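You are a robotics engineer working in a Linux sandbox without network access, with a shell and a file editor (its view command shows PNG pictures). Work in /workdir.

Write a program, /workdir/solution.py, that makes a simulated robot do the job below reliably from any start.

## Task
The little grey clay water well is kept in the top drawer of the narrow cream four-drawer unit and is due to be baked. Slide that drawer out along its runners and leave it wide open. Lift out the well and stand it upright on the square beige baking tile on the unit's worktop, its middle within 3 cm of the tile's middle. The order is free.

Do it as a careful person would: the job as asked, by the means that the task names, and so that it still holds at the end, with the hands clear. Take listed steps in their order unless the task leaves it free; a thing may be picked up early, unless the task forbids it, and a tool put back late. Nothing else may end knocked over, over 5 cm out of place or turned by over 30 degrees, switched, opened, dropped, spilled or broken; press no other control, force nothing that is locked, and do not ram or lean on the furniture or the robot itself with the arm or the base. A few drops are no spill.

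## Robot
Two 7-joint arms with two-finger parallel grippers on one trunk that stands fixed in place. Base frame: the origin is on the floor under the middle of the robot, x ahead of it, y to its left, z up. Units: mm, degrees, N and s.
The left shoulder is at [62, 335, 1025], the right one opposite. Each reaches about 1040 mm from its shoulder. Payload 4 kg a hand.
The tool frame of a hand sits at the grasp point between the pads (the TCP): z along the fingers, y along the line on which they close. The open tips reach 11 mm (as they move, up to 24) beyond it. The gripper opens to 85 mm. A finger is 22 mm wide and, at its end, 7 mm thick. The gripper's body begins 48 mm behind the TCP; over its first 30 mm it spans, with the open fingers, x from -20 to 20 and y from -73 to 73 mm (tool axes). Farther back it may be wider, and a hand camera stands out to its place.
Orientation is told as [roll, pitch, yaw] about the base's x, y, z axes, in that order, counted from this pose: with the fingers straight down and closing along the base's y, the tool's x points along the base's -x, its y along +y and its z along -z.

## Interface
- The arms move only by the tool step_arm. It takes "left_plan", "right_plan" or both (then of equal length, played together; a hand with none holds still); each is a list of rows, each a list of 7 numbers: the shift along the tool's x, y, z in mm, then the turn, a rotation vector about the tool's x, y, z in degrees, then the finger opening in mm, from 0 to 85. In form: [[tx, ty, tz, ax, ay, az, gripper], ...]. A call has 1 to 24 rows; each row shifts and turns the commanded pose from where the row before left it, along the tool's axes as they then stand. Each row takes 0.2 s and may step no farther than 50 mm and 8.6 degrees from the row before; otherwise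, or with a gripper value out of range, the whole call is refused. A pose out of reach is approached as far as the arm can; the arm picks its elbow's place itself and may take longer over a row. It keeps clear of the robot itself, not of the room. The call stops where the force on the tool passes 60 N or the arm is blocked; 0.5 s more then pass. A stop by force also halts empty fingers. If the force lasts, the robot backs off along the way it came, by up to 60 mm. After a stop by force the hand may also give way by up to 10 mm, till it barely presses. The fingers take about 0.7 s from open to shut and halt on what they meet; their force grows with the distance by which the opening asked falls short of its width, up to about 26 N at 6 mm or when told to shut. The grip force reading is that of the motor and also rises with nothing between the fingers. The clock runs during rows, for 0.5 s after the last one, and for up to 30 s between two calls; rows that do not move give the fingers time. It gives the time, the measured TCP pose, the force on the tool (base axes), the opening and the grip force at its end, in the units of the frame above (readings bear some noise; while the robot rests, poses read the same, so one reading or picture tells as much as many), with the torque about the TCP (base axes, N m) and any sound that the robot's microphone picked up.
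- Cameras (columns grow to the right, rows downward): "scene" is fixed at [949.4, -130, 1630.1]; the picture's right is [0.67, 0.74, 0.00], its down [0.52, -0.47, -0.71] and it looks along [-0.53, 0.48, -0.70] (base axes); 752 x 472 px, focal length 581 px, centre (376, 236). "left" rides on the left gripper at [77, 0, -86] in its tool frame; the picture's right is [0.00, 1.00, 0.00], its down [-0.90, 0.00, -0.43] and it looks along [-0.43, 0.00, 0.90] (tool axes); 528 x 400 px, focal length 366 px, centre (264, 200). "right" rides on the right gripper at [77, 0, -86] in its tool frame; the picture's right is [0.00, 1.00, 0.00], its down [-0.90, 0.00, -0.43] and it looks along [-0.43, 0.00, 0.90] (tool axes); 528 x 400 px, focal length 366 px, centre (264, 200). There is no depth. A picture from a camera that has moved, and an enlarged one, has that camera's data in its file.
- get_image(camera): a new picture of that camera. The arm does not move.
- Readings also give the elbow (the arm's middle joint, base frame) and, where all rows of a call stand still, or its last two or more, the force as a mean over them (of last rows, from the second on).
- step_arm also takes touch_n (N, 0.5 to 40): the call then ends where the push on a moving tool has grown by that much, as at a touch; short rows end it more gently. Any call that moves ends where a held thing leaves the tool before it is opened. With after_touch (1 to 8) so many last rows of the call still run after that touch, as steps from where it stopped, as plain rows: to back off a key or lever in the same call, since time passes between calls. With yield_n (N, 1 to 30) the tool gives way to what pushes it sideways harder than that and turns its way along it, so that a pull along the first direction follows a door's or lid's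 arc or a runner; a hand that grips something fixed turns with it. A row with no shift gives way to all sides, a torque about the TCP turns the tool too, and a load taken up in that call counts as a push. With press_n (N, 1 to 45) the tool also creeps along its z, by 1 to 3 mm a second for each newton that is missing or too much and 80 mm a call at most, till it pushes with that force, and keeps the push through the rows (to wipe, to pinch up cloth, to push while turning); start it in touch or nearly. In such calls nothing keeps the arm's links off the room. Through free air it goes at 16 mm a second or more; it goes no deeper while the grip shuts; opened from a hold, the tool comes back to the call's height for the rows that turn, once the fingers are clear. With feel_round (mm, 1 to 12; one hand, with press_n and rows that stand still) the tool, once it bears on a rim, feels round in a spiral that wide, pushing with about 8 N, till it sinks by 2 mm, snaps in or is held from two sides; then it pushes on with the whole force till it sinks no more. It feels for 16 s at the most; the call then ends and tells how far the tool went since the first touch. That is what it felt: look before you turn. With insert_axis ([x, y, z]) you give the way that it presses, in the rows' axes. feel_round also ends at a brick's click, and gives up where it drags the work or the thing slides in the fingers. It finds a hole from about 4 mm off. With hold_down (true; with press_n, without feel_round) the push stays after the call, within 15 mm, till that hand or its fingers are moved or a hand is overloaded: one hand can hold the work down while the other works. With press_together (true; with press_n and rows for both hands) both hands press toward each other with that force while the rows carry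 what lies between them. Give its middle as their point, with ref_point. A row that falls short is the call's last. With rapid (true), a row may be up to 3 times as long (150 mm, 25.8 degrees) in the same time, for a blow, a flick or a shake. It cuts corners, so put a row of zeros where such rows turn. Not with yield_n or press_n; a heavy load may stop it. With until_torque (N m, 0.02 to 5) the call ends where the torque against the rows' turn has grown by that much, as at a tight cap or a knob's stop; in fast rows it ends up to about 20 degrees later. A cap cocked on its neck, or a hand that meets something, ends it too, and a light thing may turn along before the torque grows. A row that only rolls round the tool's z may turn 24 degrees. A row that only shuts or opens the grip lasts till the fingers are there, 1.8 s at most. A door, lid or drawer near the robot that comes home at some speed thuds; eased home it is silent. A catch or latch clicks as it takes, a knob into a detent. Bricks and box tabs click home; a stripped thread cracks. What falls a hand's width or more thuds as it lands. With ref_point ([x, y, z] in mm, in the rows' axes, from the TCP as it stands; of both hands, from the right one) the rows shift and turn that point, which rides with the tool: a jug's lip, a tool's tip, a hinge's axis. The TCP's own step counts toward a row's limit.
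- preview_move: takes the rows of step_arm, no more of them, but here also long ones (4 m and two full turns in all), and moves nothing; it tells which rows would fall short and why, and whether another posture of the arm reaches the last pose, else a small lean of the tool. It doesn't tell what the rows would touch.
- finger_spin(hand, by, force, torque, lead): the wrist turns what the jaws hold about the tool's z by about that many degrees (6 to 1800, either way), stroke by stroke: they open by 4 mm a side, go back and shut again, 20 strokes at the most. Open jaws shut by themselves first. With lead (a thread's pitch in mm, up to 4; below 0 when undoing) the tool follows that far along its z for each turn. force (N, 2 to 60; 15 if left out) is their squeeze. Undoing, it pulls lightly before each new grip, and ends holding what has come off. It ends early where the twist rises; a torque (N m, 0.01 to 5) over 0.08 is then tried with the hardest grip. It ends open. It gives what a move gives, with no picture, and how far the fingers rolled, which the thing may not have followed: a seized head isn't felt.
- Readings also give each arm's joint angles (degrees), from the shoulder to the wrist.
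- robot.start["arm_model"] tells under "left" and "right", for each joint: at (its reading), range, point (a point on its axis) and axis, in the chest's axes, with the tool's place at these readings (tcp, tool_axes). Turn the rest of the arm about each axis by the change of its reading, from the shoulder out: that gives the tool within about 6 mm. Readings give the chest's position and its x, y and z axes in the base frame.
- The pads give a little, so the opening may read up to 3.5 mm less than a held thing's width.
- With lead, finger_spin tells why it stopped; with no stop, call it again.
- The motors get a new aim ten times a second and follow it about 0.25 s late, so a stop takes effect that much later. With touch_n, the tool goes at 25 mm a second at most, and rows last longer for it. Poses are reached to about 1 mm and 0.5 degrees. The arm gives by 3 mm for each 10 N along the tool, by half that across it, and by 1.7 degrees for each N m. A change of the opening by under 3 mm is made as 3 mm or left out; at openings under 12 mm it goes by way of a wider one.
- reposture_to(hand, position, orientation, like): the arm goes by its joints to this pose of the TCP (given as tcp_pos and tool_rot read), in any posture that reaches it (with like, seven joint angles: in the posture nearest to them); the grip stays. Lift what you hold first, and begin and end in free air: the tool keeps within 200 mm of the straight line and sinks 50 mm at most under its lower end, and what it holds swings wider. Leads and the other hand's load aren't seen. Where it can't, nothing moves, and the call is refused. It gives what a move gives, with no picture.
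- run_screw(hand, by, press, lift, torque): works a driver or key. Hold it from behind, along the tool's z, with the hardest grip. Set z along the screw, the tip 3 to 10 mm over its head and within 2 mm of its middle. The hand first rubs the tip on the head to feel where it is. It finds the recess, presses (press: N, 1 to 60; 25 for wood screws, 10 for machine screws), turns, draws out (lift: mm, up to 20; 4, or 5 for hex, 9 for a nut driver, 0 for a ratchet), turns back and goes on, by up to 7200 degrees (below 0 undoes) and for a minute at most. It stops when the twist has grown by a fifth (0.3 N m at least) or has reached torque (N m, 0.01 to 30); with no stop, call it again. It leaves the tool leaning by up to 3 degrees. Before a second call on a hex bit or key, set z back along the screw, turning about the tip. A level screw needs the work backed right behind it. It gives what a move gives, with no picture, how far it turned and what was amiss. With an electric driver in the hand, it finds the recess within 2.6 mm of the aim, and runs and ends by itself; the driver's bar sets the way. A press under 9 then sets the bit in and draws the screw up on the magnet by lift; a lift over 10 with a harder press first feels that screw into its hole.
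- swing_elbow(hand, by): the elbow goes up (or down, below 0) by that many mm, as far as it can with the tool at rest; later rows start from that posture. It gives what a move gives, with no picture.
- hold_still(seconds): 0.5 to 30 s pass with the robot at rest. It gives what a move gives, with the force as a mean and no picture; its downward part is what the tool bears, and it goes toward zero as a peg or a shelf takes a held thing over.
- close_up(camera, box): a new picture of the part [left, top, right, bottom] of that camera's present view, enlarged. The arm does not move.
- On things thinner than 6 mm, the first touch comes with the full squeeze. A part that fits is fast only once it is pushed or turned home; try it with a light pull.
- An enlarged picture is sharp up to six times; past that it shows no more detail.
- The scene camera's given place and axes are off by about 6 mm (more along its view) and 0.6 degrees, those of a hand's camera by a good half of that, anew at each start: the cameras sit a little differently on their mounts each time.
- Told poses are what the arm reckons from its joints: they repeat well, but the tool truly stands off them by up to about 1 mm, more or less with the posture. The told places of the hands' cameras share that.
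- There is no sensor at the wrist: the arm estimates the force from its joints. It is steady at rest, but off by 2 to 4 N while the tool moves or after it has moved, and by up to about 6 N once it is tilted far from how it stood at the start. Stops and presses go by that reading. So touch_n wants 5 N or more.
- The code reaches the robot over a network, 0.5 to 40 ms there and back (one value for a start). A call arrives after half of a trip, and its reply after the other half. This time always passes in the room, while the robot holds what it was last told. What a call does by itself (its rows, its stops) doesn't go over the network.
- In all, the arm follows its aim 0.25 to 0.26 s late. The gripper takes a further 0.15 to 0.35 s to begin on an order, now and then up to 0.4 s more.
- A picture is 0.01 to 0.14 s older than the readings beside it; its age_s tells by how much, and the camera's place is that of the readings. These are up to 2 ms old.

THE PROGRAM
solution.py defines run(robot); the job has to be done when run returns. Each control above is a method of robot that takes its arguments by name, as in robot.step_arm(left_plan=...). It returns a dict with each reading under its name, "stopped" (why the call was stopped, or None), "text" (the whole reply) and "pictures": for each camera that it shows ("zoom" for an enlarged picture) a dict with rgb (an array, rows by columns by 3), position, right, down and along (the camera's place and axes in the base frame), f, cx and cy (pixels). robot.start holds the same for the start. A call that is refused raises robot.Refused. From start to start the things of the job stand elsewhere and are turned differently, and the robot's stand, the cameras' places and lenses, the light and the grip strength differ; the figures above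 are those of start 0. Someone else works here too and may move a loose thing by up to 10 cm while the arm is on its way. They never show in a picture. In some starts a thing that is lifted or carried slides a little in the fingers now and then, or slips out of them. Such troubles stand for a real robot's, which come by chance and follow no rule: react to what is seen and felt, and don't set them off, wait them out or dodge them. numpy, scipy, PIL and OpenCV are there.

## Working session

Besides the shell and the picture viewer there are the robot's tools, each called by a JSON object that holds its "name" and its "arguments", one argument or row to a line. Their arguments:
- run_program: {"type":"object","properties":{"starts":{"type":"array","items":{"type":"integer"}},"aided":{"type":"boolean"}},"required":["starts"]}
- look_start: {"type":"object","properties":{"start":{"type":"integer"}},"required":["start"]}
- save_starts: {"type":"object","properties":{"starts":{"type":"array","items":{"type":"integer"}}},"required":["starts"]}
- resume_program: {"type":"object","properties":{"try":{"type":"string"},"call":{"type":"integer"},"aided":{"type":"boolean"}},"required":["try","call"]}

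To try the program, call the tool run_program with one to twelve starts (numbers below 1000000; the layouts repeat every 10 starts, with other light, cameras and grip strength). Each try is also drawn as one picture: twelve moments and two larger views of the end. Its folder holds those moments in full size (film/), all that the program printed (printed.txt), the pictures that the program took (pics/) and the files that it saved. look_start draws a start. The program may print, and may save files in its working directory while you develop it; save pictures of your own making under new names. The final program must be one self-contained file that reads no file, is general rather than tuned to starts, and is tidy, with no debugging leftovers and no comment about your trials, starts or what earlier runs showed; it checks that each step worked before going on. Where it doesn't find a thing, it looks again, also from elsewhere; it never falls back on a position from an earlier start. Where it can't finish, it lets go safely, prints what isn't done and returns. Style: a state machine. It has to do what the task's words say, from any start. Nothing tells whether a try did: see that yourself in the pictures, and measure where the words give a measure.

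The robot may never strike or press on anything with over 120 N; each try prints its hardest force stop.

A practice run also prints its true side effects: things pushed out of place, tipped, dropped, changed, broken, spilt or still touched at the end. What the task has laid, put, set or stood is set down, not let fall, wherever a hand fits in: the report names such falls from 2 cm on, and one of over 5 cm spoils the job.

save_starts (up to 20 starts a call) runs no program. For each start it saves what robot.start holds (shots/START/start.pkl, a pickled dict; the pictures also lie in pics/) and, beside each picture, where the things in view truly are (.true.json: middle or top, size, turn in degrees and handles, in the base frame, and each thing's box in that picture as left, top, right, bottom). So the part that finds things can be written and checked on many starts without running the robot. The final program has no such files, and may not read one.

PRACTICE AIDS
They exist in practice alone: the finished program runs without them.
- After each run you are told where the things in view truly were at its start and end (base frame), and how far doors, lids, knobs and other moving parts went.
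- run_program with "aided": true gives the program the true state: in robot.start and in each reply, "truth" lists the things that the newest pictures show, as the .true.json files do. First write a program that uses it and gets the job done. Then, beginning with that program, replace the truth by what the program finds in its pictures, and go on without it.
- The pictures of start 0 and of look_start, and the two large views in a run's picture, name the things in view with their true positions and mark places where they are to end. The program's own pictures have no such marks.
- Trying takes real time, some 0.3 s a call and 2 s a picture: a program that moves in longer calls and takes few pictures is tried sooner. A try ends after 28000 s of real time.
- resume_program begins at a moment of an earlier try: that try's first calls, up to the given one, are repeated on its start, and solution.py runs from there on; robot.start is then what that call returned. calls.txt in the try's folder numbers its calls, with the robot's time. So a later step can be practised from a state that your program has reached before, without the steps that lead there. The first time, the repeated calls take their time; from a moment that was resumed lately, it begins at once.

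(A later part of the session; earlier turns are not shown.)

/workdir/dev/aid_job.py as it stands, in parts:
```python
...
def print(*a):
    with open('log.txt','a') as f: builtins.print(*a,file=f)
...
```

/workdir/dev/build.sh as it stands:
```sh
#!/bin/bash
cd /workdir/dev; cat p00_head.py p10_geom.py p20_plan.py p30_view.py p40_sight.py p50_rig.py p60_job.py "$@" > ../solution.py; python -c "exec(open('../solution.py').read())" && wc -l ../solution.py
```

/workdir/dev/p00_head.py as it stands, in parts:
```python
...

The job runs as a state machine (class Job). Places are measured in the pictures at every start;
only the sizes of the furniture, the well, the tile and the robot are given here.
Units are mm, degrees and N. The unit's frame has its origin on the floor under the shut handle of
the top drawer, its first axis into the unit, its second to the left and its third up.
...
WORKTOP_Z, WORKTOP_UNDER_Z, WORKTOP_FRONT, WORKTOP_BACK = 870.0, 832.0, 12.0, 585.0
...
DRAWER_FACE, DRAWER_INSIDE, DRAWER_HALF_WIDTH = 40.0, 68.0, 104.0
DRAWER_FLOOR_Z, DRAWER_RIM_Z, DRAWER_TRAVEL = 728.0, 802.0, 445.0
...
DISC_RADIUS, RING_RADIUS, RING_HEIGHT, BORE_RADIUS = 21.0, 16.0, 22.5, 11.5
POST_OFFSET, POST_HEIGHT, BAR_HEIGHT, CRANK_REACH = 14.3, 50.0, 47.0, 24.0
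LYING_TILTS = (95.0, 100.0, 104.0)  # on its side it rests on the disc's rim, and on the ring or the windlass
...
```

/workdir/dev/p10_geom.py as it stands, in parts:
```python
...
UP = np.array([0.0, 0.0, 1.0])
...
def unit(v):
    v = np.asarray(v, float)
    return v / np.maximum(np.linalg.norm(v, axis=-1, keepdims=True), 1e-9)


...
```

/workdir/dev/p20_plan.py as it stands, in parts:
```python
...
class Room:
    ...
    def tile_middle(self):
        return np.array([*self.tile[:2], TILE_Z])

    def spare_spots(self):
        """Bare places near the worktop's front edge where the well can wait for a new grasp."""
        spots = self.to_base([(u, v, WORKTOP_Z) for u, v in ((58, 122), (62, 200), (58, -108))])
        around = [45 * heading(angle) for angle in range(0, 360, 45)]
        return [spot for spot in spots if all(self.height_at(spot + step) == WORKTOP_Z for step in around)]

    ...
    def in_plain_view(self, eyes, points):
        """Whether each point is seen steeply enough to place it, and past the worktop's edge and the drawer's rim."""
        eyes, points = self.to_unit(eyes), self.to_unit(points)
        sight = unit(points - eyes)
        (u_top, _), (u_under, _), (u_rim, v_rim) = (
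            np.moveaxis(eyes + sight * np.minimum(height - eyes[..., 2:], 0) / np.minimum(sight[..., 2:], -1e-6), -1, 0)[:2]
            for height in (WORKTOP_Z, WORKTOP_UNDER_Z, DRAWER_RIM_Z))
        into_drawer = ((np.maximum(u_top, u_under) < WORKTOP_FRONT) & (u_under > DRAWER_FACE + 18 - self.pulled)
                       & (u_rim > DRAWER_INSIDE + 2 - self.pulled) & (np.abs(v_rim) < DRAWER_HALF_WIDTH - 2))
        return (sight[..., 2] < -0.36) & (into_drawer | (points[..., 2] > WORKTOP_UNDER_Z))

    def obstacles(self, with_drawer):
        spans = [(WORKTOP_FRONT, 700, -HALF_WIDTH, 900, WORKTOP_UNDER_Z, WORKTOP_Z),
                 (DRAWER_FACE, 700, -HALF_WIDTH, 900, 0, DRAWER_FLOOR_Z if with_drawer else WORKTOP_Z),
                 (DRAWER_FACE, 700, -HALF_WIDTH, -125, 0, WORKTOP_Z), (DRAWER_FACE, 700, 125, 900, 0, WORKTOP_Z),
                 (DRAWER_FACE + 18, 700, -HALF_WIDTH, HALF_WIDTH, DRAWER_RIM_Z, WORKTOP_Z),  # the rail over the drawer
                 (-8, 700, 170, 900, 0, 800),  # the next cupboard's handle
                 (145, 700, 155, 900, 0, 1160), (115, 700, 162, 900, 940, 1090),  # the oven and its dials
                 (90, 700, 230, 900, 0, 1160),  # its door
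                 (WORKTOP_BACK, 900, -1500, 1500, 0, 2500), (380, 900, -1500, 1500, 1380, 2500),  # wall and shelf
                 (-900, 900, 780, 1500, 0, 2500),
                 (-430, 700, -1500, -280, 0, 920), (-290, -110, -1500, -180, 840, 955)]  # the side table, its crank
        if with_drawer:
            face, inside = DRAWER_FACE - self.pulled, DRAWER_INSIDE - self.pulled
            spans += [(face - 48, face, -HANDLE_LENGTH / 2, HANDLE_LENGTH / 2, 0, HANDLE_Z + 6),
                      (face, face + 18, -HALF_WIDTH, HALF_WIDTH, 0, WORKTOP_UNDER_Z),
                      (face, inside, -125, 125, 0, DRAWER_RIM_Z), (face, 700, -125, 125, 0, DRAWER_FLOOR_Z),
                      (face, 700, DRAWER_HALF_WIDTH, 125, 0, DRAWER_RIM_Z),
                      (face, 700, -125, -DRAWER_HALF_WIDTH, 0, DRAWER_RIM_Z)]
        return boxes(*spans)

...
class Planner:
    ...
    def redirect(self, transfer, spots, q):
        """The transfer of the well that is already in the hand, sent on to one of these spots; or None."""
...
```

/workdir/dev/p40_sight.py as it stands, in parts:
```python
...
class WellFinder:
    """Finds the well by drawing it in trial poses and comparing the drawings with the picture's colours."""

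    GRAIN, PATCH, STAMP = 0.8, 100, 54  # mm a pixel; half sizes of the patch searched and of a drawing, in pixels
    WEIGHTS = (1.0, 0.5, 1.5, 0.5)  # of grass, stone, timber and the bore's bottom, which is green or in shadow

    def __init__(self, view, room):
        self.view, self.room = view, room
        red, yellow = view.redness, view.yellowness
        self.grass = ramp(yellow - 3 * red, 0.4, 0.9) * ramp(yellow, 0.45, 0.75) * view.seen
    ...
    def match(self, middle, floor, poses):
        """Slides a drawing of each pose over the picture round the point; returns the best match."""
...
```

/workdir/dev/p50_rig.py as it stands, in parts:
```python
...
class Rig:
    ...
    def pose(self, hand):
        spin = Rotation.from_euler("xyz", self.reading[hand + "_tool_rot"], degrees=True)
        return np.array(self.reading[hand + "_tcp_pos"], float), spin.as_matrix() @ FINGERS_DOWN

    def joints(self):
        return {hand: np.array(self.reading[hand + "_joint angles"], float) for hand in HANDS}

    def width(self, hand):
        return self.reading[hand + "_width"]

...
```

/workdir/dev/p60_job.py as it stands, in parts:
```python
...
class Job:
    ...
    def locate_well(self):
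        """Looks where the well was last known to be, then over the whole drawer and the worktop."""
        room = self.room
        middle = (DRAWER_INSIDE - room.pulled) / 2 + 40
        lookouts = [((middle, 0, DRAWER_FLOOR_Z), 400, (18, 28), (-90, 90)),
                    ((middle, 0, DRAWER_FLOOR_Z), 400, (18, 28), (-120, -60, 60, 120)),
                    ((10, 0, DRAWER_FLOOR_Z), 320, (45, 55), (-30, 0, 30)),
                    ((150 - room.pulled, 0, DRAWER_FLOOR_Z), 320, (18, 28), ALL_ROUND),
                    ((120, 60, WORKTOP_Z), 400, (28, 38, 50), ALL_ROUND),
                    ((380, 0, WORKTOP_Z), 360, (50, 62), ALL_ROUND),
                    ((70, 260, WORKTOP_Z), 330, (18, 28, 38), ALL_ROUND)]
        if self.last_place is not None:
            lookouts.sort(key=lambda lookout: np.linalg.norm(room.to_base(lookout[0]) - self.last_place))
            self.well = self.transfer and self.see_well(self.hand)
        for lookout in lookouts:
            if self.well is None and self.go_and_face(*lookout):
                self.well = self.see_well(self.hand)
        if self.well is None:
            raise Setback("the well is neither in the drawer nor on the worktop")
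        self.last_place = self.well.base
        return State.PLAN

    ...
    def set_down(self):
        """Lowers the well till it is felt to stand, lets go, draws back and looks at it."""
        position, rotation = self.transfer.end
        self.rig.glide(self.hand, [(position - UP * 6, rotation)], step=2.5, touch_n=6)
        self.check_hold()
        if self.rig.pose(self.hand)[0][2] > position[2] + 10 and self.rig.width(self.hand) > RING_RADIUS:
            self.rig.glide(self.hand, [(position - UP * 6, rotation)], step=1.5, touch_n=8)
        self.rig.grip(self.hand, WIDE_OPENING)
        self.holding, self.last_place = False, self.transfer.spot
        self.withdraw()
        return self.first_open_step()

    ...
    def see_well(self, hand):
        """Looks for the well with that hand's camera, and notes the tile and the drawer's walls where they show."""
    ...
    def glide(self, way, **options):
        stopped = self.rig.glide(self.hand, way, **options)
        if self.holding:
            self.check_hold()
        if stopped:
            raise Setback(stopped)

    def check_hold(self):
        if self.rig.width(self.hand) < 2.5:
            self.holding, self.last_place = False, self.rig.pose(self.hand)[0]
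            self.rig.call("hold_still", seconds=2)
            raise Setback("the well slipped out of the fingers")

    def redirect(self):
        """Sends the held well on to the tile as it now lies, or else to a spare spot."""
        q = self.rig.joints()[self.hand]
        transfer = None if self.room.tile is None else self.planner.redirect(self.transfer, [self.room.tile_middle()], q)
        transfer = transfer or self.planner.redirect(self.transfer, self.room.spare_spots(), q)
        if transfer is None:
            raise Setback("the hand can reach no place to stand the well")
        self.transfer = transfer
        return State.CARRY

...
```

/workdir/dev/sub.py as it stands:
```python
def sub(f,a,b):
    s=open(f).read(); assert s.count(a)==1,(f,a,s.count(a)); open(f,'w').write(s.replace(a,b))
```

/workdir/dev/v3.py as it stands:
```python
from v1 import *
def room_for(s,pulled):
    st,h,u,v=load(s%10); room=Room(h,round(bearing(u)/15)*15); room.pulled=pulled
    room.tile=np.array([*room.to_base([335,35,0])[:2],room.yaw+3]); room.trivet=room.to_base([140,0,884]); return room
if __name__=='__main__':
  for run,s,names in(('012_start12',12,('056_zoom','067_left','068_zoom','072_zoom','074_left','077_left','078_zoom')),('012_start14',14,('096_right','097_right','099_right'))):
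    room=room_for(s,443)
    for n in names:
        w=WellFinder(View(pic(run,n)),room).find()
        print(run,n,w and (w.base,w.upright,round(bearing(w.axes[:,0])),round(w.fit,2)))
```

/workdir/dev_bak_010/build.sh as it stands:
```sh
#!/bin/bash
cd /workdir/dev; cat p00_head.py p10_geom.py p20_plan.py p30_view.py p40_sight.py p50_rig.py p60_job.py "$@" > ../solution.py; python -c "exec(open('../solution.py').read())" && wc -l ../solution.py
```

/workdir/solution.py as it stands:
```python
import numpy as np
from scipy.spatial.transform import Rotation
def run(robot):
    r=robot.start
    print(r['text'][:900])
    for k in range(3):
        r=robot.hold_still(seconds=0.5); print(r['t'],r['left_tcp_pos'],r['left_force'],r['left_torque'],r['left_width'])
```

{"name": "resume_program", "arguments": {
  "try": "013_start52",
  "call": 42
}}

```text
start 52: the program ran to its end; ended at 98 s after 3 calls; force stops 0; side effects: mini well is still touched; picture: runs/014_start52/film.png
truly, at the start (base frame, mm): top drawer middle [895.0, -15.0, 748.0], slid to 0.0 (shut 0.0, open 445.0); baking tile top [995.0, 20.0, 876.0], turned -90.0 degrees; sheeter crank middle [472.0, -359.0, 881.0], turned to 0.0 degrees (shut 0.0, open 360.0); rear roller middle [507.0, -400.0, 865.0], turned to 0.0 degrees (shut 0.0, open 360.0); clay oven temperature dial middle [793.0, 168.0, 1062.0], turned to 0.0 degrees (shut 0.0, open 270.0); clay oven timer dial middle [793.0, 168.0, 964.0], turned to 0.0 degrees (shut 0.0, open 270.0); trivet middle [800.0, -15.0, 879.0], turned -90.0 degrees; clay oven door middle [807.0, 389.0, 1013.0], turned to -0.0 degrees (shut 0.0, open 88.0)
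truly, at the end (base frame, mm): top drawer middle [450.0, -15.0, 748.0], slid to 444.8 (shut 0.0, open 445.0); clay water well middle [997.0, 20.0, 901.0], turned 79.0 degrees; baking tile top [995.0, 20.0, 876.0], turned -90.0 degrees; baking tile middle [995.0, 20.0, 873.0], turned -87.0 degrees; dial middle [1120.0, -90.0, 918.0], turned to 0.0 degrees (shut 0.0, open 355.0); kitchen timer middle [1120.0, -90.0, 887.0], turned -90.0 degrees; trivet middle [800.0, -15.0, 879.0], turned -90.0 degrees; clay oven temperature dial middle [793.0, 168.0, 1062.0], turned to 0.0 degrees (shut 0.0, open 270.0); second drawer middle [895.0, -15.0, 612.0], slid to 0.0 (shut 0.0, open 445.0); sheeter crank middle [472.0, -359.0, 881.0], turned to 0.0 degrees (shut 0.0, open 360.0); rear roller middle [507.0, -400.0, 865.0], turned to 0.0 degrees (shut 0.0, open 360.0); thickness dial middle [490.0, -476.0, 857.0], turned to 0.0 degrees (shut 0.0, open 90.0); clay oven door middle [807.0, 389.0, 1013.0], turned to -0.0 degrees (shut 0.0, open 88.0); third drawer middle [895.0, -15.0, 476.0], slid to 0.0 (shut 0.0, open 445.0)
truly, parts that move: top drawer slides from 0 (shut) to 445 (open) mm: 0 at the start, 0 to 444.8 on the way, 444.8 at the end; sheeter crank turns from 0 (shut) to 360 (open) degrees: 0 at the start, 0 to 0 on the way, 0 at the end; rear roller turns from 0 (shut) to 360 (open) degrees: 0 at the start, 0 to 0 on the way, 0 at the end; clay oven temperature dial turns from 0 (shut) to 270 (open) degrees: 0 at the start, 0 to 0 on the way, 0 at the end; clay oven timer dial turns from 0 (shut) to 270 (open) degrees: 0 at the start, 0 to 0 on the way, 0 at the end; clay oven door turns from 0 (shut) to 88 (open) degrees: -0 at the start, -0 to -0 on the way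, -0 at the end; second drawer slides from 0 (shut) to 445 (open) mm: 0 at the start, 0 to 0 on the way, 0 at the end; third drawer slides from 0 (shut) to 445 (open) mm: 0 at the start, 0 to 0 on the way, 0 at the end
t: 94.7
left_tcp_pos: [982.0, 19.8, 904.4]
left_tool_rot: [0.0, 55.3, 173.8]
left_force: [-0.3, -0.1, 3.2]
left_torque: [-0.35, -0.14, -0.32]
left_width: 33.2
left_grasp_force: 32.7
left_joint angles: [21.1, 79.8, -16.3, 14.8, -136.3, -35.4, 145.8]
left_elbow: [448.0, 186.0, 1100.7]
right_tcp_pos: [399.7, -439.8, 1194.8]
right_tool_rot: [0.3, 0.0, 180.0]
right_force: [-0.5, -1.9, -1.3]
right_torque: [0.13, -0.08, 0.01]
right_width: 26.5
right_grasp_force: 0.1
right_joint angles: [-14.8, 6.5, 3.7, 72.2, -0.2, 101.3, 18.4]
right_elbow: [105.2, -348.0, 1443.0]
left joints allow a turn about the tool's z of: [30.0, -320.0]
chest position: [-0.2, 0.2, 1024.9]
chest axes: [[1.0, 0.0, 0.0001], [0.0, 1.0, 0.0], [-0.0001, 0.0, 1.0]]
95.7 [982.0, 19.8, 904.4] [-0.2, -0.1, 3.1] [-0.37, -0.16, -0.33] 33.2
96.8 [982.0, 19.8, 904.4] [-0.2, -0.3, 3.1] [-0.36, -0.16, -0.31] 33.2
97.8 [982.0, 19.8, 904.4] [-0.2, -0.2, 3.0] [-0.37, -0.17, -0.33] 33.2
```

```bash
cd /workdir/dev; ./build.sh; python - <<'E'
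import glob,re,numpy as np
D=[]
for f in sorted(glob.glob('../runs/01[0-3]_start*/log.txt')):
    L=open(f).read().splitlines(); z=None
    for i,l in enumerate(L):
        m=re.match(r'\s+step \w \S+ \[\S+ \S+ (\S+)\] F',l)
        if m: z=float(m[1])
        if re.match('(aim|carry) ==> SET_DOWN',l):
            n=[re.match(r'\s+step \w \S+ \[\S+ \S+ (\S+)\] F',x) for x in L[i+1:i+3]]
            if all(n): D.append((round(float(n[0][1])-(z-(36 if l[0]=='a' else 42)),1),round(float(n[1][1])-float(n[0][1]),1)))
print(sorted(d[0] for d in D)); print(sorted(d[1] for d in D)[:8])
E
awk 'length>120{print FILENAME": "FNR": "length}' p*.py; python - <<'E'
import re,ast
s=open('/workdir/solution.py').read()
names=set()
for n in ast.walk(ast.parse(s)):
    if isinstance(n,(ast.FunctionDef,ast.ClassDef)): names.add(n.name)
    if isinstance(n,ast.Name) and isinstance(n.ctx,ast.Store): names.add(n.id)
    if isinstance(n,ast.Attribute) and isinstance(n.ctx,ast.Store): names.add(n.attr)
    if isinstance(n,ast.arg): names.add(n.arg)
print([n for n in sorted(names) if len(re.findall(r'\b'+n+r'\b',s))<2])
E
python -m pyflakes ../solution.py 2>&1 | head
```

```text
1607 ../solution.py
[-1.7, -1.1, -1.0, -0.9, -0.9, -0.8, -0.7, -0.7, -0.6, -0.6, -0.5, -0.5, -0.3, -0.3, -0.3, -0.2, -0.1, 0.0, 0.0, 0.1, 0.2, 0.3, 0.3, 0.4, 0.4, 0.8, 1.1, 1.1, 1.1, 1.2, 1.4, 1.5, 1.5, 1.6, 1.7, 2.1, 2.8, 3.3, 3.3, 4.4, 4.6, 8.5]
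[-5.5, -3.9, -3.7, -1.4, -0.9, -0.3, -0.2, -0.2]
p20_plan.py: 82: 124
p60_job.py: 387: 121
['POST_HEIGHT', 'grip_handle', 'locate_handle', 'locate_tile', 'locate_unit', 'locate_well', 'stand_back']
python3.13: No module named pyflakes
```

```bash
cd /workdir/dev; python - <<'E'
from sub import sub
sub('p00_head.py','POST_OFFSET, POST_HEIGHT, BAR_HEIGHT, CRANK_REACH = 14.3, 50.0, 47.0, 24.0','POST_OFFSET, BAR_HEIGHT, CRANK_REACH = 14.3, 47.0, 24.0')
s=open('p20_plan.py').read()
a=s.index('        (u_top, _), (u_under, _)'); b=s.index('    def obstacles(')
open('p20_plan.py','w').write(s[:a]+'''        run = sight / np.minimum(sight[..., 2:], -1e-6)
        top, under, rim = (eyes + run * np.minimum(height - eyes[..., 2:], 0)
                           for height in (WORKTOP_Z, WORKTOP_UNDER_Z, DRAWER_RIM_Z))
        past_worktop = np.maximum(top[..., 0], under[..., 0]) < WORKTOP_FRONT
        past_front = (under[..., 0] + self.pulled > DRAWER_FACE + 18) & (rim[..., 0] + self.pulled > DRAWER_INSIDE + 2)
        past_sides = np.abs(rim[..., 1]) < DRAWER_HALF_WIDTH - 2
        return (sight[..., 2] < -0.36) & ((points[..., 2] > WORKTOP_UNDER_Z) | past_worktop & past_front & past_sides)

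'''+s[b:])
sub('p60_job.py','''            self.well = self.transfer and self.see_well(self.hand)
''','''        if self.transfer is not None:  # the hand has just been at the well
            self.well = self.see_well(self.hand)
''')
sub('p60_job.py','''        self.rig.glide(self.hand, [(position - UP * 6, rotation)], step=2.5, touch_n=6)
        self.check_hold()
        if self.rig.pose(self.hand)[0][2] > position[2] + 10 and self.rig.width(self.hand) > RING_RADIUS:
            self.rig.glide(self.hand, [(position - UP * 6, rotation)], step=1.5, touch_n=8)
''','''        just_under = position - UP * 3.5, rotation
        self.rig.glide(self.hand, [just_under], step=2.5, touch_n=6)
        self.check_hold()
        if self.rig.pose(self.hand)[0][2] > position[2] + 10 and self.rig.width(self.hand) > RING_RADIUS:
            self.rig.glide(self.hand, [just_under], step=1.5, touch_n=8)
''')
sub('p60_job.py','''        q = self.rig.joints()[self.hand]
        transfer = None if self.room.tile is None else self.planner.redirect(self.transfer, [self.room.tile_middle()], q)
        transfer = transfer or self.planner.redirect(self.transfer, self.room.spare_spots(), q)
''','''        q, tile = self.rig.joints()[self.hand], [] if self.room.tile is None else [self.room.tile_middle()]
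        transfer = (self.planner.redirect(self.transfer, tile, q)
                    or self.planner.redirect(self.transfer, self.room.spare_spots(), q))
''')
E
awk 'length>120{print FILENAME": "FNR": "length}' p*.py; python v3.py | head -8; ./build.sh dbg.py test.py
```

```text
012_start12 056_zoom (array([596.5,  59.3, 728. ]), np.True_, 135, np.float64(0.88))
012_start12 067_left (array([594.4,  60. , 728. ]), np.True_, 139, np.float64(0.44))
012_start12 068_zoom (array([594.4,  60.2, 728. ]), np.True_, 139, np.float64(0.53))
012_start12 072_zoom (array([594.4,  60.2, 728. ]), np.True_, 139, np.float64(0.53))
012_start12 074_left None
012_start12 077_left (array([594.7,  60.3, 728. ]), np.True_, 137, np.float64(0.42))
012_start12 078_zoom (array([594.8,  60. , 728. ]), np.True_, 137, np.float64(0.6))
012_start14 096_right None
1674 ../solution.py
```

{"name": "run_program", "arguments": {
  "starts": [12,14,10,17,19],
  "aided": true
}}

```text
start 12: the program ran to its end; ended at 187 s after 91 calls; force stops 0; side effects: none; picture: runs/015_start12/film.png
truly, at the start (base frame, mm): top drawer middle [895.0, -15.0, 748.0], slid to 0.0 (shut 0.0, open 445.0); baking tile top [995.0, 20.0, 876.0], turned -90.0 degrees; sheeter crank middle [472.0, -359.0, 881.0], turned to 0.0 degrees (shut 0.0, open 360.0); rear roller middle [507.0, -400.0, 865.0], turned to 0.0 degrees (shut 0.0, open 360.0); clay oven temperature dial middle [793.0, 168.0, 1062.0], turned to 0.0 degrees (shut 0.0, open 270.0); clay oven timer dial middle [793.0, 168.0, 964.0], turned to 0.0 degrees (shut 0.0, open 270.0); trivet middle [800.0, -15.0, 879.0], turned -90.0 degrees
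truly, at the end (base frame, mm): top drawer middle [451.0, -15.0, 748.0], slid to 444.5 (shut 0.0, open 445.0); clay water well middle [994.0, 19.0, 901.0], turned 179.0 degrees; baking tile top [995.0, 20.0, 876.0], turned -90.0 degrees; sheeter crank middle [472.0, -359.0, 881.0], turned to 0.0 degrees (shut 0.0, open 360.0); rear roller middle [507.0, -400.0, 865.0], turned to 0.0 degrees (shut 0.0, open 360.0); thickness dial middle [490.0, -476.0, 857.0], turned to 0.0 degrees (shut 0.0, open 90.0); clay oven door middle [807.0, 389.0, 1013.0], turned to -0.0 degrees (shut 0.0, open 88.0)
truly, parts that move: top drawer slides from 0 (shut) to 445 (open) mm: 0 at the start, 0 to 444.5 on the way, 444.5 at the end; sheeter crank turns from 0 (shut) to 360 (open) degrees: 0 at the start, 0 to 0 on the way, 0 at the end; rear roller turns from 0 (shut) to 360 (open) degrees: 0 at the start, 0 to 0 on the way, 0 at the end; clay oven temperature dial turns from 0 (shut) to 270 (open) degrees: 0 at the start, 0 to 0 on the way, 0 at the end; clay oven timer dial turns from 0 (shut) to 270 (open) degrees: 0 at the start, 0 to 0 on the way, 0 at the end; kitchen scale tare button slides from 0 (shut) to 2 (open) mm: -0 at the start, -0 to -0 on the way, -0 at the end; clay oven door turns from 0 (shut) to 88 (open) degrees: -0 at the start, -0 to -0 on the way, -0 at the end; second drawer slides from 0 (shut) to 445 (open) mm: 0 at the start, 0 to 0 on the way, 0 at the end
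While carrying the well: the well slipped out of the fingers.
The drawer is out by 445 mm.
The well stands 1 mm from the tile's middle.

start 14: the program ran to its end; ended at 151 s after 78 calls; force stops 0; side effects: none; picture: runs/015_start14/film.png
truly, at the start (base frame, mm): top drawer middle [750.0, 375.0, 748.0], slid to 0.0 (shut 0.0, open 445.0); baking tile top [795.0, 470.0, 876.0], turned -45.0 degrees; clay oven temperature dial middle [547.0, 432.0, 1062.0], turned to 0.0 degrees (shut 0.0, open 270.0); clay oven timer dial middle [547.0, 432.0, 964.0], turned to 0.0 degrees (shut 0.0, open 270.0); clay oven door middle [402.0, 598.0, 1013.0], turned to -0.0 degrees (shut 0.0, open 88.0); trivet middle [682.0, 308.0, 879.0], turned -45.0 degrees; baking tile middle [795.0, 470.0, 873.0], turned -42.0 degrees; sheeter crank middle [694.0, -167.0, 881.0], turned to 0.0 degrees (shut 0.0, open 360.0)
truly, at the end (base frame, mm): top drawer middle [436.0, 61.0, 748.0], slid to 443.9 (shut 0.0, open 445.0); clay water well middle [797.0, 471.0, 901.0], turned 71.0 degrees; baking tile top [795.0, 470.0, 876.0], turned -45.0 degrees; clay oven temperature dial middle [547.0, 432.0, 1062.0], turned to 0.0 degrees (shut 0.0, open 270.0); clay oven door middle [402.0, 598.0, 1013.0], turned to -0.0 degrees (shut 0.0, open 88.0); clay oven timer dial middle [547.0, 432.0, 964.0], turned to 0.0 degrees (shut 0.0, open 270.0); trivet middle [682.0, 308.0, 879.0], turned -45.0 degrees
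truly, parts that move: top drawer slides from 0 (shut) to 445 (open) mm: 0 at the start, 0 to 443.9 on the way, 443.9 at the end; clay oven temperature dial turns from 0 (shut) to 270 (open) degrees: 0 at the start, 0 to 0 on the way, 0 at the end; clay oven timer dial turns from 0 (shut) to 270 (open) degrees: 0 at the start, 0 to 0 on the way, 0 at the end; clay oven door turns from 0 (shut) to 88 (open) degrees: -0 at the start, -0 to -0 on the way, -0 at the end; sheeter crank turns from 0 (shut) to 360 (open) degrees: 0 at the start, 0 to 0 on the way, 0 at the end; rear roller turns from 0 (shut) to 360 (open) degrees: 0 at the start, 0 to 0 on the way, 0 at the end; second drawer slides from 0 (shut) to 445 (open) mm: 0 at the start, 0 to 0 on the way, 0 at the end; third drawer slides from 0 (shut) to 445 (open) mm: 0 at the start, 0 to 0 on the way, 0 at the end
While carrying the well: the well slipped out of the fingers.
The drawer is out by 444 mm.
The well stands 0 mm from the tile's middle.

start 10: the program ran to its end; ended at 137 s after 73 calls; force stops 0; side effects: none; picture: runs/015_start10/film.png
truly, at the start (base frame, mm): top drawer middle [714.0, 481.0, 748.0], slid to 0.0 (shut 0.0, open 445.0); baking tile top [760.0, 576.0, 876.0], turned -45.0 degrees; clay oven temperature dial middle [512.0, 538.0, 1062.0], turned to 0.0 degrees (shut 0.0, open 270.0); clay oven timer dial middle [512.0, 538.0, 964.0], turned to 0.0 degrees (shut 0.0, open 270.0); clay oven door middle [367.0, 704.0, 1013.0], turned to -0.0 degrees (shut 0.0, open 88.0); sheeter crank middle [659.0, -61.0, 881.0], turned to 0.0 degrees (shut 0.0, open 360.0); trivet middle [647.0, 414.0, 879.0], turned -45.0 degrees; rear roller middle [712.0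, -65.0, 865.0], turned to 0.0 degrees (shut 0.0, open 360.0)
truly, at the end (base frame, mm): top drawer middle [423.0, 190.0, 748.0], slid to 412.0 (shut 0.0, open 445.0); clay water well middle [760.0, 580.0, 901.0], turned -130.0 degrees; baking tile top [760.0, 576.0, 876.0], turned -45.0 degrees; clay oven temperature dial middle [512.0, 538.0, 1062.0], turned to 0.0 degrees (shut 0.0, open 270.0); clay oven timer dial middle [512.0, 538.0, 964.0], turned to 0.0 degrees (shut 0.0, open 270.0); clay oven door middle [367.0, 704.0, 1013.0], turned to -0.0 degrees (shut 0.0, open 88.0); trivet middle [647.0, 414.0, 879.0], turned -45.0 degrees
truly, parts that move: top drawer slides from 0 (shut) to 445 (open) mm: 0 at the start, 0 to 412 on the way, 412 at the end; clay oven temperature dial turns from 0 (shut) to 270 (open) degrees: 0 at the start, 0 to 0 on the way, 0 at the end; clay oven timer dial turns from 0 (shut) to 270 (open) degrees: 0 at the start, 0 to 0 on the way, 0 at the end; clay oven door turns from 0 (shut) to 88 (open) degrees: -0 at the start, -0 to -0 on the way, -0 at the end; sheeter crank turns from 0 (shut) to 360 (open) degrees: 0 at the start, 0 to 0 on the way, 0 at the end; rear roller turns from 0 (shut) to 360 (open) degrees: 0 at the start, 0 to 0 on the way, 0 at the end; second drawer slides from 0 (shut) to 445 (open) mm: 0 at the start, 0 to 0 on the way, 0 at the end; third drawer slides from 0 (shut) to 445 (open) mm: 0 at the start, 0 to 0 on the way, 0 at the end
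While carrying the well: the well slipped out of the fingers.
The drawer is out by 411 mm.
The well stands 5 mm from the tile's middle.

start 17: the program ran to its end; ended at 189 s after 98 calls; force stops 0; side effects: none; picture: runs/015_start17/film.png
truly, at the start (base frame, mm): top drawer middle [945.0, 135.0, 748.0], slid to 0.0 (shut 0.0, open 445.0); baking tile top [1045.0, 170.0, 876.0], turned -90.0 degrees; sheeter crank middle [522.0, -209.0, 881.0], turned to 0.0 degrees (shut 0.0, open 360.0); rear roller middle [557.0, -250.0, 865.0], turned to 0.0 degrees (shut 0.0, open 360.0); clay oven temperature dial middle [843.0, 318.0, 1062.0], turned to 0.0 degrees (shut 0.0, open 270.0); clay oven timer dial middle [843.0, 318.0, 964.0], turned to 0.0 degrees (shut 0.0, open 270.0)
truly, at the end (base frame, mm): top drawer middle [501.0, 135.0, 748.0], slid to 443.8 (shut 0.0, open 445.0); clay water well middle [1047.0, 170.0, 901.0], turned -9.0 degrees; baking tile top [1045.0, 170.0, 876.0], turned -90.0 degrees; sheeter crank middle [522.0, -209.0, 881.0], turned to 0.0 degrees (shut 0.0, open 360.0); rear roller middle [557.0, -250.0, 865.0], turned to 0.0 degrees (shut 0.0, open 360.0)
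truly, parts that move: top drawer slides from 0 (shut) to 445 (open) mm: 0 at the start, 0 to 443.8 on the way, 443.8 at the end; sheeter crank turns from 0 (shut) to 360 (open) degrees: 0 at the start, 0 to 0 on the way, 0 at the end; rear roller turns from 0 (shut) to 360 (open) degrees: 0 at the start, 0 to 0 on the way, 0 at the end; clay oven temperature dial turns from 0 (shut) to 270 (open) degrees: 0 at the start, 0 to 0 on the way, 0 at the end; clay oven timer dial turns from 0 (shut) to 270 (open) degrees: 0 at the start, 0 to 0 on the way, 0 at the end; kitchen scale tare button slides from 0 (shut) to 2 (open) mm: -0 at the start, -0 to -0 on the way, -0 at the end; second drawer slides from 0 (shut) to 445 (open) mm: 0 at the start, 0 to 0 on the way, 0 at the end; third drawer slides from 0 (shut) to 445 (open) mm: 0 at the start, 0 to 0 on the way, 0 at the end
While carrying the well: the well slipped out of the fingers.
While reaching for the well: the well is not seen in front of the hand.
The drawer is out by 446 mm.
The well stands 2 mm from the tile's middle.

start 19: the program ran to its end; ended at 122 s after 64 calls; force stops 0; side effects: none; picture: runs/015_start19/film.png
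truly, at the start (base frame, mm): top drawer middle [785.0, 481.0, 748.0], slid to 0.0 (shut 0.0, open 445.0); baking tile top [831.0, 576.0, 876.0], turned -45.0 degrees; clay oven temperature dial middle [583.0, 538.0, 1062.0], turned to 0.0 degrees (shut 0.0, open 270.0); clay oven timer dial middle [583.0, 538.0, 964.0], turned to 0.0 degrees (shut 0.0, open 270.0); clay oven door middle [437.0, 704.0, 1013.0], turned to -0.0 degrees (shut 0.0, open 88.0); trivet middle [718.0, 414.0, 879.0], turned -45.0 degrees; sheeter crank middle [729.0, -61.0, 881.0], turned to 0.0 degrees (shut 0.0, open 360.0)
truly, at the end (base frame, mm): top drawer middle [472.0, 168.0, 748.0], slid to 442.3 (shut 0.0, open 445.0); clay water well middle [836.0, 570.0, 901.0], turned 44.0 degrees; baking tile top [831.0, 576.0, 876.0], turned -45.0 degrees; clay oven temperature dial middle [583.0, 538.0, 1062.0], turned to 0.0 degrees (shut 0.0, open 270.0); clay oven timer dial middle [583.0, 538.0, 964.0], turned to 0.0 degrees (shut 0.0, open 270.0); clay oven door middle [437.0, 704.0, 1013.0], turned to -0.0 degrees (shut 0.0, open 88.0); trivet middle [718.0, 414.0, 879.0], turned -45.0 degrees
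truly, parts that move: top drawer slides from 0 (shut) to 445 (open) mm: 0 at the start, 0 to 442.3 on the way, 442.3 at the end; clay oven temperature dial turns from 0 (shut) to 270 (open) degrees: 0 at the start, 0 to 0 on the way, 0 at the end; clay oven timer dial turns from 0 (shut) to 270 (open) degrees: 0 at the start, 0 to 0 on the way, 0 at the end; clay oven door turns from 0 (shut) to 88 (open) degrees: -0 at the start, -0 to -0 on the way, -0 at the end; sheeter crank turns from 0 (shut) to 360 (open) degrees: 0 at the start, 0 to 0 on the way, 0 at the end; second drawer slides from 0 (shut) to 445 (open) mm: 0 at the start, 0 to 0 on the way, 0 at the end; third drawer slides from 0 (shut) to 445 (open) mm: 0 at the start, 0 to 0 on the way, 0 at the end; dial turns from 0 (shut) to 355 (open) degrees: 0 at the start, 0 to 0 on the way, 0 at the end
While carrying the well: the well slipped out of the fingers.
The drawer is out by 442 mm.
The well stands 9 mm from the tile's middle.
```

```bash
cd /workdir/dev; python ev.py 015; grep -n -B22 "not seen in front" ../runs/015_start17/log.txt | cut -c1-190; ls ../runs/015_start17/pics | grep png | tr '\n' ' '
```

```text
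015_start10 W(-280,39,728,49) | t:l t38 o60 az160 gm11.6 m11.6 TILE | DROP from [-283.9   37.8  902.6] | w0.0-35.1 | W(-288,24,728,28) | t:l t26 o60 az160 gm14.0 m14.0 TILE | r | w31.6-31.6 | W(342,41,876,51) | W(339,34,876,51)
015_start12 W(-54,72,728,128) | t:r t60 o45 az35 gm3.4 m3.4 TILE | t:l t1 o60 az110 gm-1.5 m-1.5 spot | DROP from [-54.9  73.5 906.9] | w0.0-35.2 | W(-80,59,728,73) | t:None | t:l t64 o45 az20 gm5.0 m2.1 TILE | t:r t32 o60 az70 gm14.0 m14.0 spot | w32.0-32.0 | W(58,121,870,17) | t:l t60 o60 az10 gm12.5 m12.5 TILE | r | w32.5-32.5 | W(336,34,876,-4)
015_start14 W(-60,-77,728,62) | t:l t44 o45 az-85 gm9.8 m9.7 TILE | DROP from [-64.5 -80.3 877.2] | w0.0-37.2 | W(-100,67,728,19) | t:l t26 o45 az125 gm11.8 m10.4 TILE | r | w32.5-32.5 | W(334,33,876,71)
015_start17 W(-43,-33,728,124) | t:l t64 o60 az-30 gm8.7 m7.6 TILE | DROP from [-41.9 -33.2 897.8] | w0.0-37.2 | t:l t60 o45 az-35 gm6.4 m6.4 TILE | !!reach SETBACK the well is not seen in front of the hand | W(-140,-36,728,173) | t:None | t:None | t:l t32 o60 az-30 gm14.0 m14.0 spot | t:None | t:None | t:l t32 o60 az-60 gm14.0 m14.0 spot | w31.9-31.9 | W(57,122,870,171) | t:l t60 o60 az-10 gm14.0 m14.0 TILE | w31.6-31.6 | W(333,36,876,173) | W(342,37,876,151)
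015_start19 W(-183,-31,728,148) | t:l t26 o60 az-90 gm14.0 m12.2 TILE | DROP from [-184.4  -33.   897.7] | w0.0-34.8 | W(-163,-36,728,122) | t:l t32 o60 az-100 gm14.0 m13.8 TILE | w32.0-32.0 | W(333,27,876,47) | W(331,22,876,47)
85-find_tile [1047.2  169.5    2.8] 0.50 (0.2s)
86-      close_up {'camera': 'left', 'box': [204, 292, 326, 400]}
87-      TRUE {'centre': [668.0, 101.0, 753.0], 'size': [46.0, 42.0, 50.0], 'yaw': -65.0, 'tilt': 0, 'foot_top_z': [728.0, 778.0]}
88-fit score 1124 fit 0.84 base [668.2 101.6 728. ] unit [-44.6 -32.1 728. ] upright True yaw 116 (0.4s)
89-locate_well ==> PLAN (0.7s)
90-transfer left tilt 60 op 45.0 az -35 top True skew 29 gm 6.4 to [334.4  35.6 876. ] az -9 lean 0.0 m 6.4 (1.4s)
91-plan ==> REACH (1.4s)
92-      step l 88.9 [607.5, 137.2, 994.6] F [1.3, -2.4, -3.4] w 45.6 q [  44   29   46  131 -136   53  142]  
93-route 2 (0.1s)
94-      repo l 90.2 [668.7, 157.4, 936.6] F [-0.9, -0.3, -3.7] w 45.6 q [  39   42   44  123 -141   57  140] dq 1 
95-      repo l 91.5 [606.3, 145.3, 889.7] F [1.8, 0.2, -2.6] w 45.6 q [  36   46   43  131 -136   69  147] dq 1 
96-      get_image {'camera': 'left'}
97-      TRUE {'centre': [668.0, 101.0, 753.0], 'size': [46.0, 42.0, 50.0], 'yaw': -65.0, 'tilt': 0, 'foot_top_z': [728.0, 778.0]}
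98-find_tile [783.5  66.9   0.9] 0.18 (0.2s)
99-      close_up {'camera': 'left', 'box': [187, 208, 349, 370]}
100-      TRUE {'centre': [668.0, 101.0, 753.0], 'size': [46.0, 42.0, 50.0], 'yaw': -65.0, 'tilt': 0, 'foot_top_z': [728.0, 778.0]}
101-fit score 1105 fit 0.84 base [667.6 101.8 728. ] unit [-45.2 -31.9 728. ] upright True yaw 116 (0.4s)
102-      step l 94.3 [605.6, 145.1, 791.4] F [1.4, -0.7, -4.7] w 45.6 q [  33   63   37  129 -147   80  152]  
103-      get_image {'camera': 'left'}
104-      TRUE {'centre': [573.0, 97.0, 753.0], 'size': [46.0, 42.0, 50.0], 'yaw': -64.0, 'tilt': 0, 'foot_top_z': [728.0, 778.0]}
105-find_tile None 0.00 (0.0s)
106-fit score 81 fit 0.08 base [572.5  96.8 728. ] unit [-140.3  -36.9  728. ] upright True yaw 115 (0.5s)
107:reach SETBACK the well is not seen in front of the hand
000_left.png 000_right.png 000_scene.png 009_right.png 031_left.png 032_zoom.png 039_left.png 040_zoom.png 043_left.png 045_left.png 057_left.png 058_zoom.png 063_left.png 064_zoom.png 066_left.png 069_left.png 070_zoom.png 075_left.png 076_zoom.png 079_left.png 080_zoom.png 082_left.png 084_left.png 094_left.png 095_zoom.png 099_left.png 100_zoom.png 102_left.png 104_left.png 110_left.png 115_left.png 116_zoom.png 121_scene.png 122_zoom.png 
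```

```bash
cd /workdir/dev; python ev.py 008 009 010 011 012 | sed 's/t:[^|]*| //g; s/r | //g' | cut -c1-200 | grep -E "728[^|]*\| W\([^|]*728|!!"
```

```text
011_start6 W(6,-36,728,94) | DROP from [-36.2 -38.5 775.1] | w0.0-35.3 | W(-30,-75,728,77) | W(47,-70,728,73) | w32.3-32.3 | W(56,119,870,99) | w32.7-32.7 | W(335,32,876,4)
012_start11 W(-326,-78,728,47) | DROP from [-327.1  -80.1  877.9] | w0.0-36.9 | W(-348,-84,748,138 LYING) | !!plan SETBACK no hand can take the well where it is | !!plan SETBACK no hand can take the w
012_start12 W(-55,72,728,124) | DROP from [-55.   72.3 912.2] | w0.0-35.2 | W(-62,78,728,135) | !!reach SETBACK the well is no longer in front of the hand | !!reach SETBACK the well is no longer in fr
012_start14 W(-60,-77,728,62) | DROP from [-64.4 -77.5 877.9] | w0.0-37.2 | W(-212,-37,748,116 LYING) | w32.5-32.5 | W(2174,1162,890,-24 LYING) | !!plan SETBACK no hand can take the well where it is |
012_start15 W(-278,-32,728,96) | DROP from [-277.2  -33.9  912.3] | w0.0-42.4 | W(-326,-82,748,86 LYING) | !!carry SETBACK the well slipped out of the fingers | w0.0-0.0 | w31.6-31.6 | W(336,42,876,15
012_start18 W(7,72,728,32) | DROP from [-33.7  74.4 892.1] | w0.0-37.1 | W(0,50,748,-38 LYING) | !!plan SETBACK no hand can take the well where it is | !!plan SETBACK no hand can take the well where i
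```

```bash
cd /workdir/dev; python - <<'E'
from sub import sub
sub('p00_head.py','''The job runs as a state machine (class Job). Places are measured in the pictures at every start;
only the sizes of the furniture, the well, the tile and the robot are given here.
''','''The job runs as a state machine (class Job). The unit, its handle, the tile and the well are found
in the pictures; given here are only sizes, and the outline of the fixed furniture round the unit.
''')
sub('p40_sight.py','drawing it in trial poses','drawing it in likely poses')
E
./build.sh; cp -r /workdir/dev /workdir/dev_bak_016; grep -nE "open\(|log\(|TEST|pickle|truth|import " ../solution.py; awk 'length>120' ../solution.py | wc -l; grep -n "print(" ../solution.py; md5sum ../solution.py
```

```text
1610 ../solution.py
8:from collections import Counter
9:from dataclasses import dataclass, replace
10:from enum import Enum
12:import cv2
13:import numpy as np
14:from scipy.spatial.transform import Rotation
779:        red, green, blue = cv2.split(np.log(cv2.GaussianBlur(self.rgb.astype(np.float32), (0, 0), 0.7) + 10))
0
1219:                print(f"While {state.value}: {setback}.")
1453:            print(f"While recovering: {setback}.")
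1468:            print(f"While letting go: {setback}.")
1472:            print(f"The drawer is out by {self.room.pulled:.0f} mm.")
1474:            print("Not done: the drawer is not wide open.")
1476:            print(f"The well stands {self.well_offset():.0f} mm from the tile's middle.")
1478:            print("Not done: the well is not seen standing on the middle of the tile.")
27c3440b95e003e2fc1319626b7ee386  ../solution.py
```

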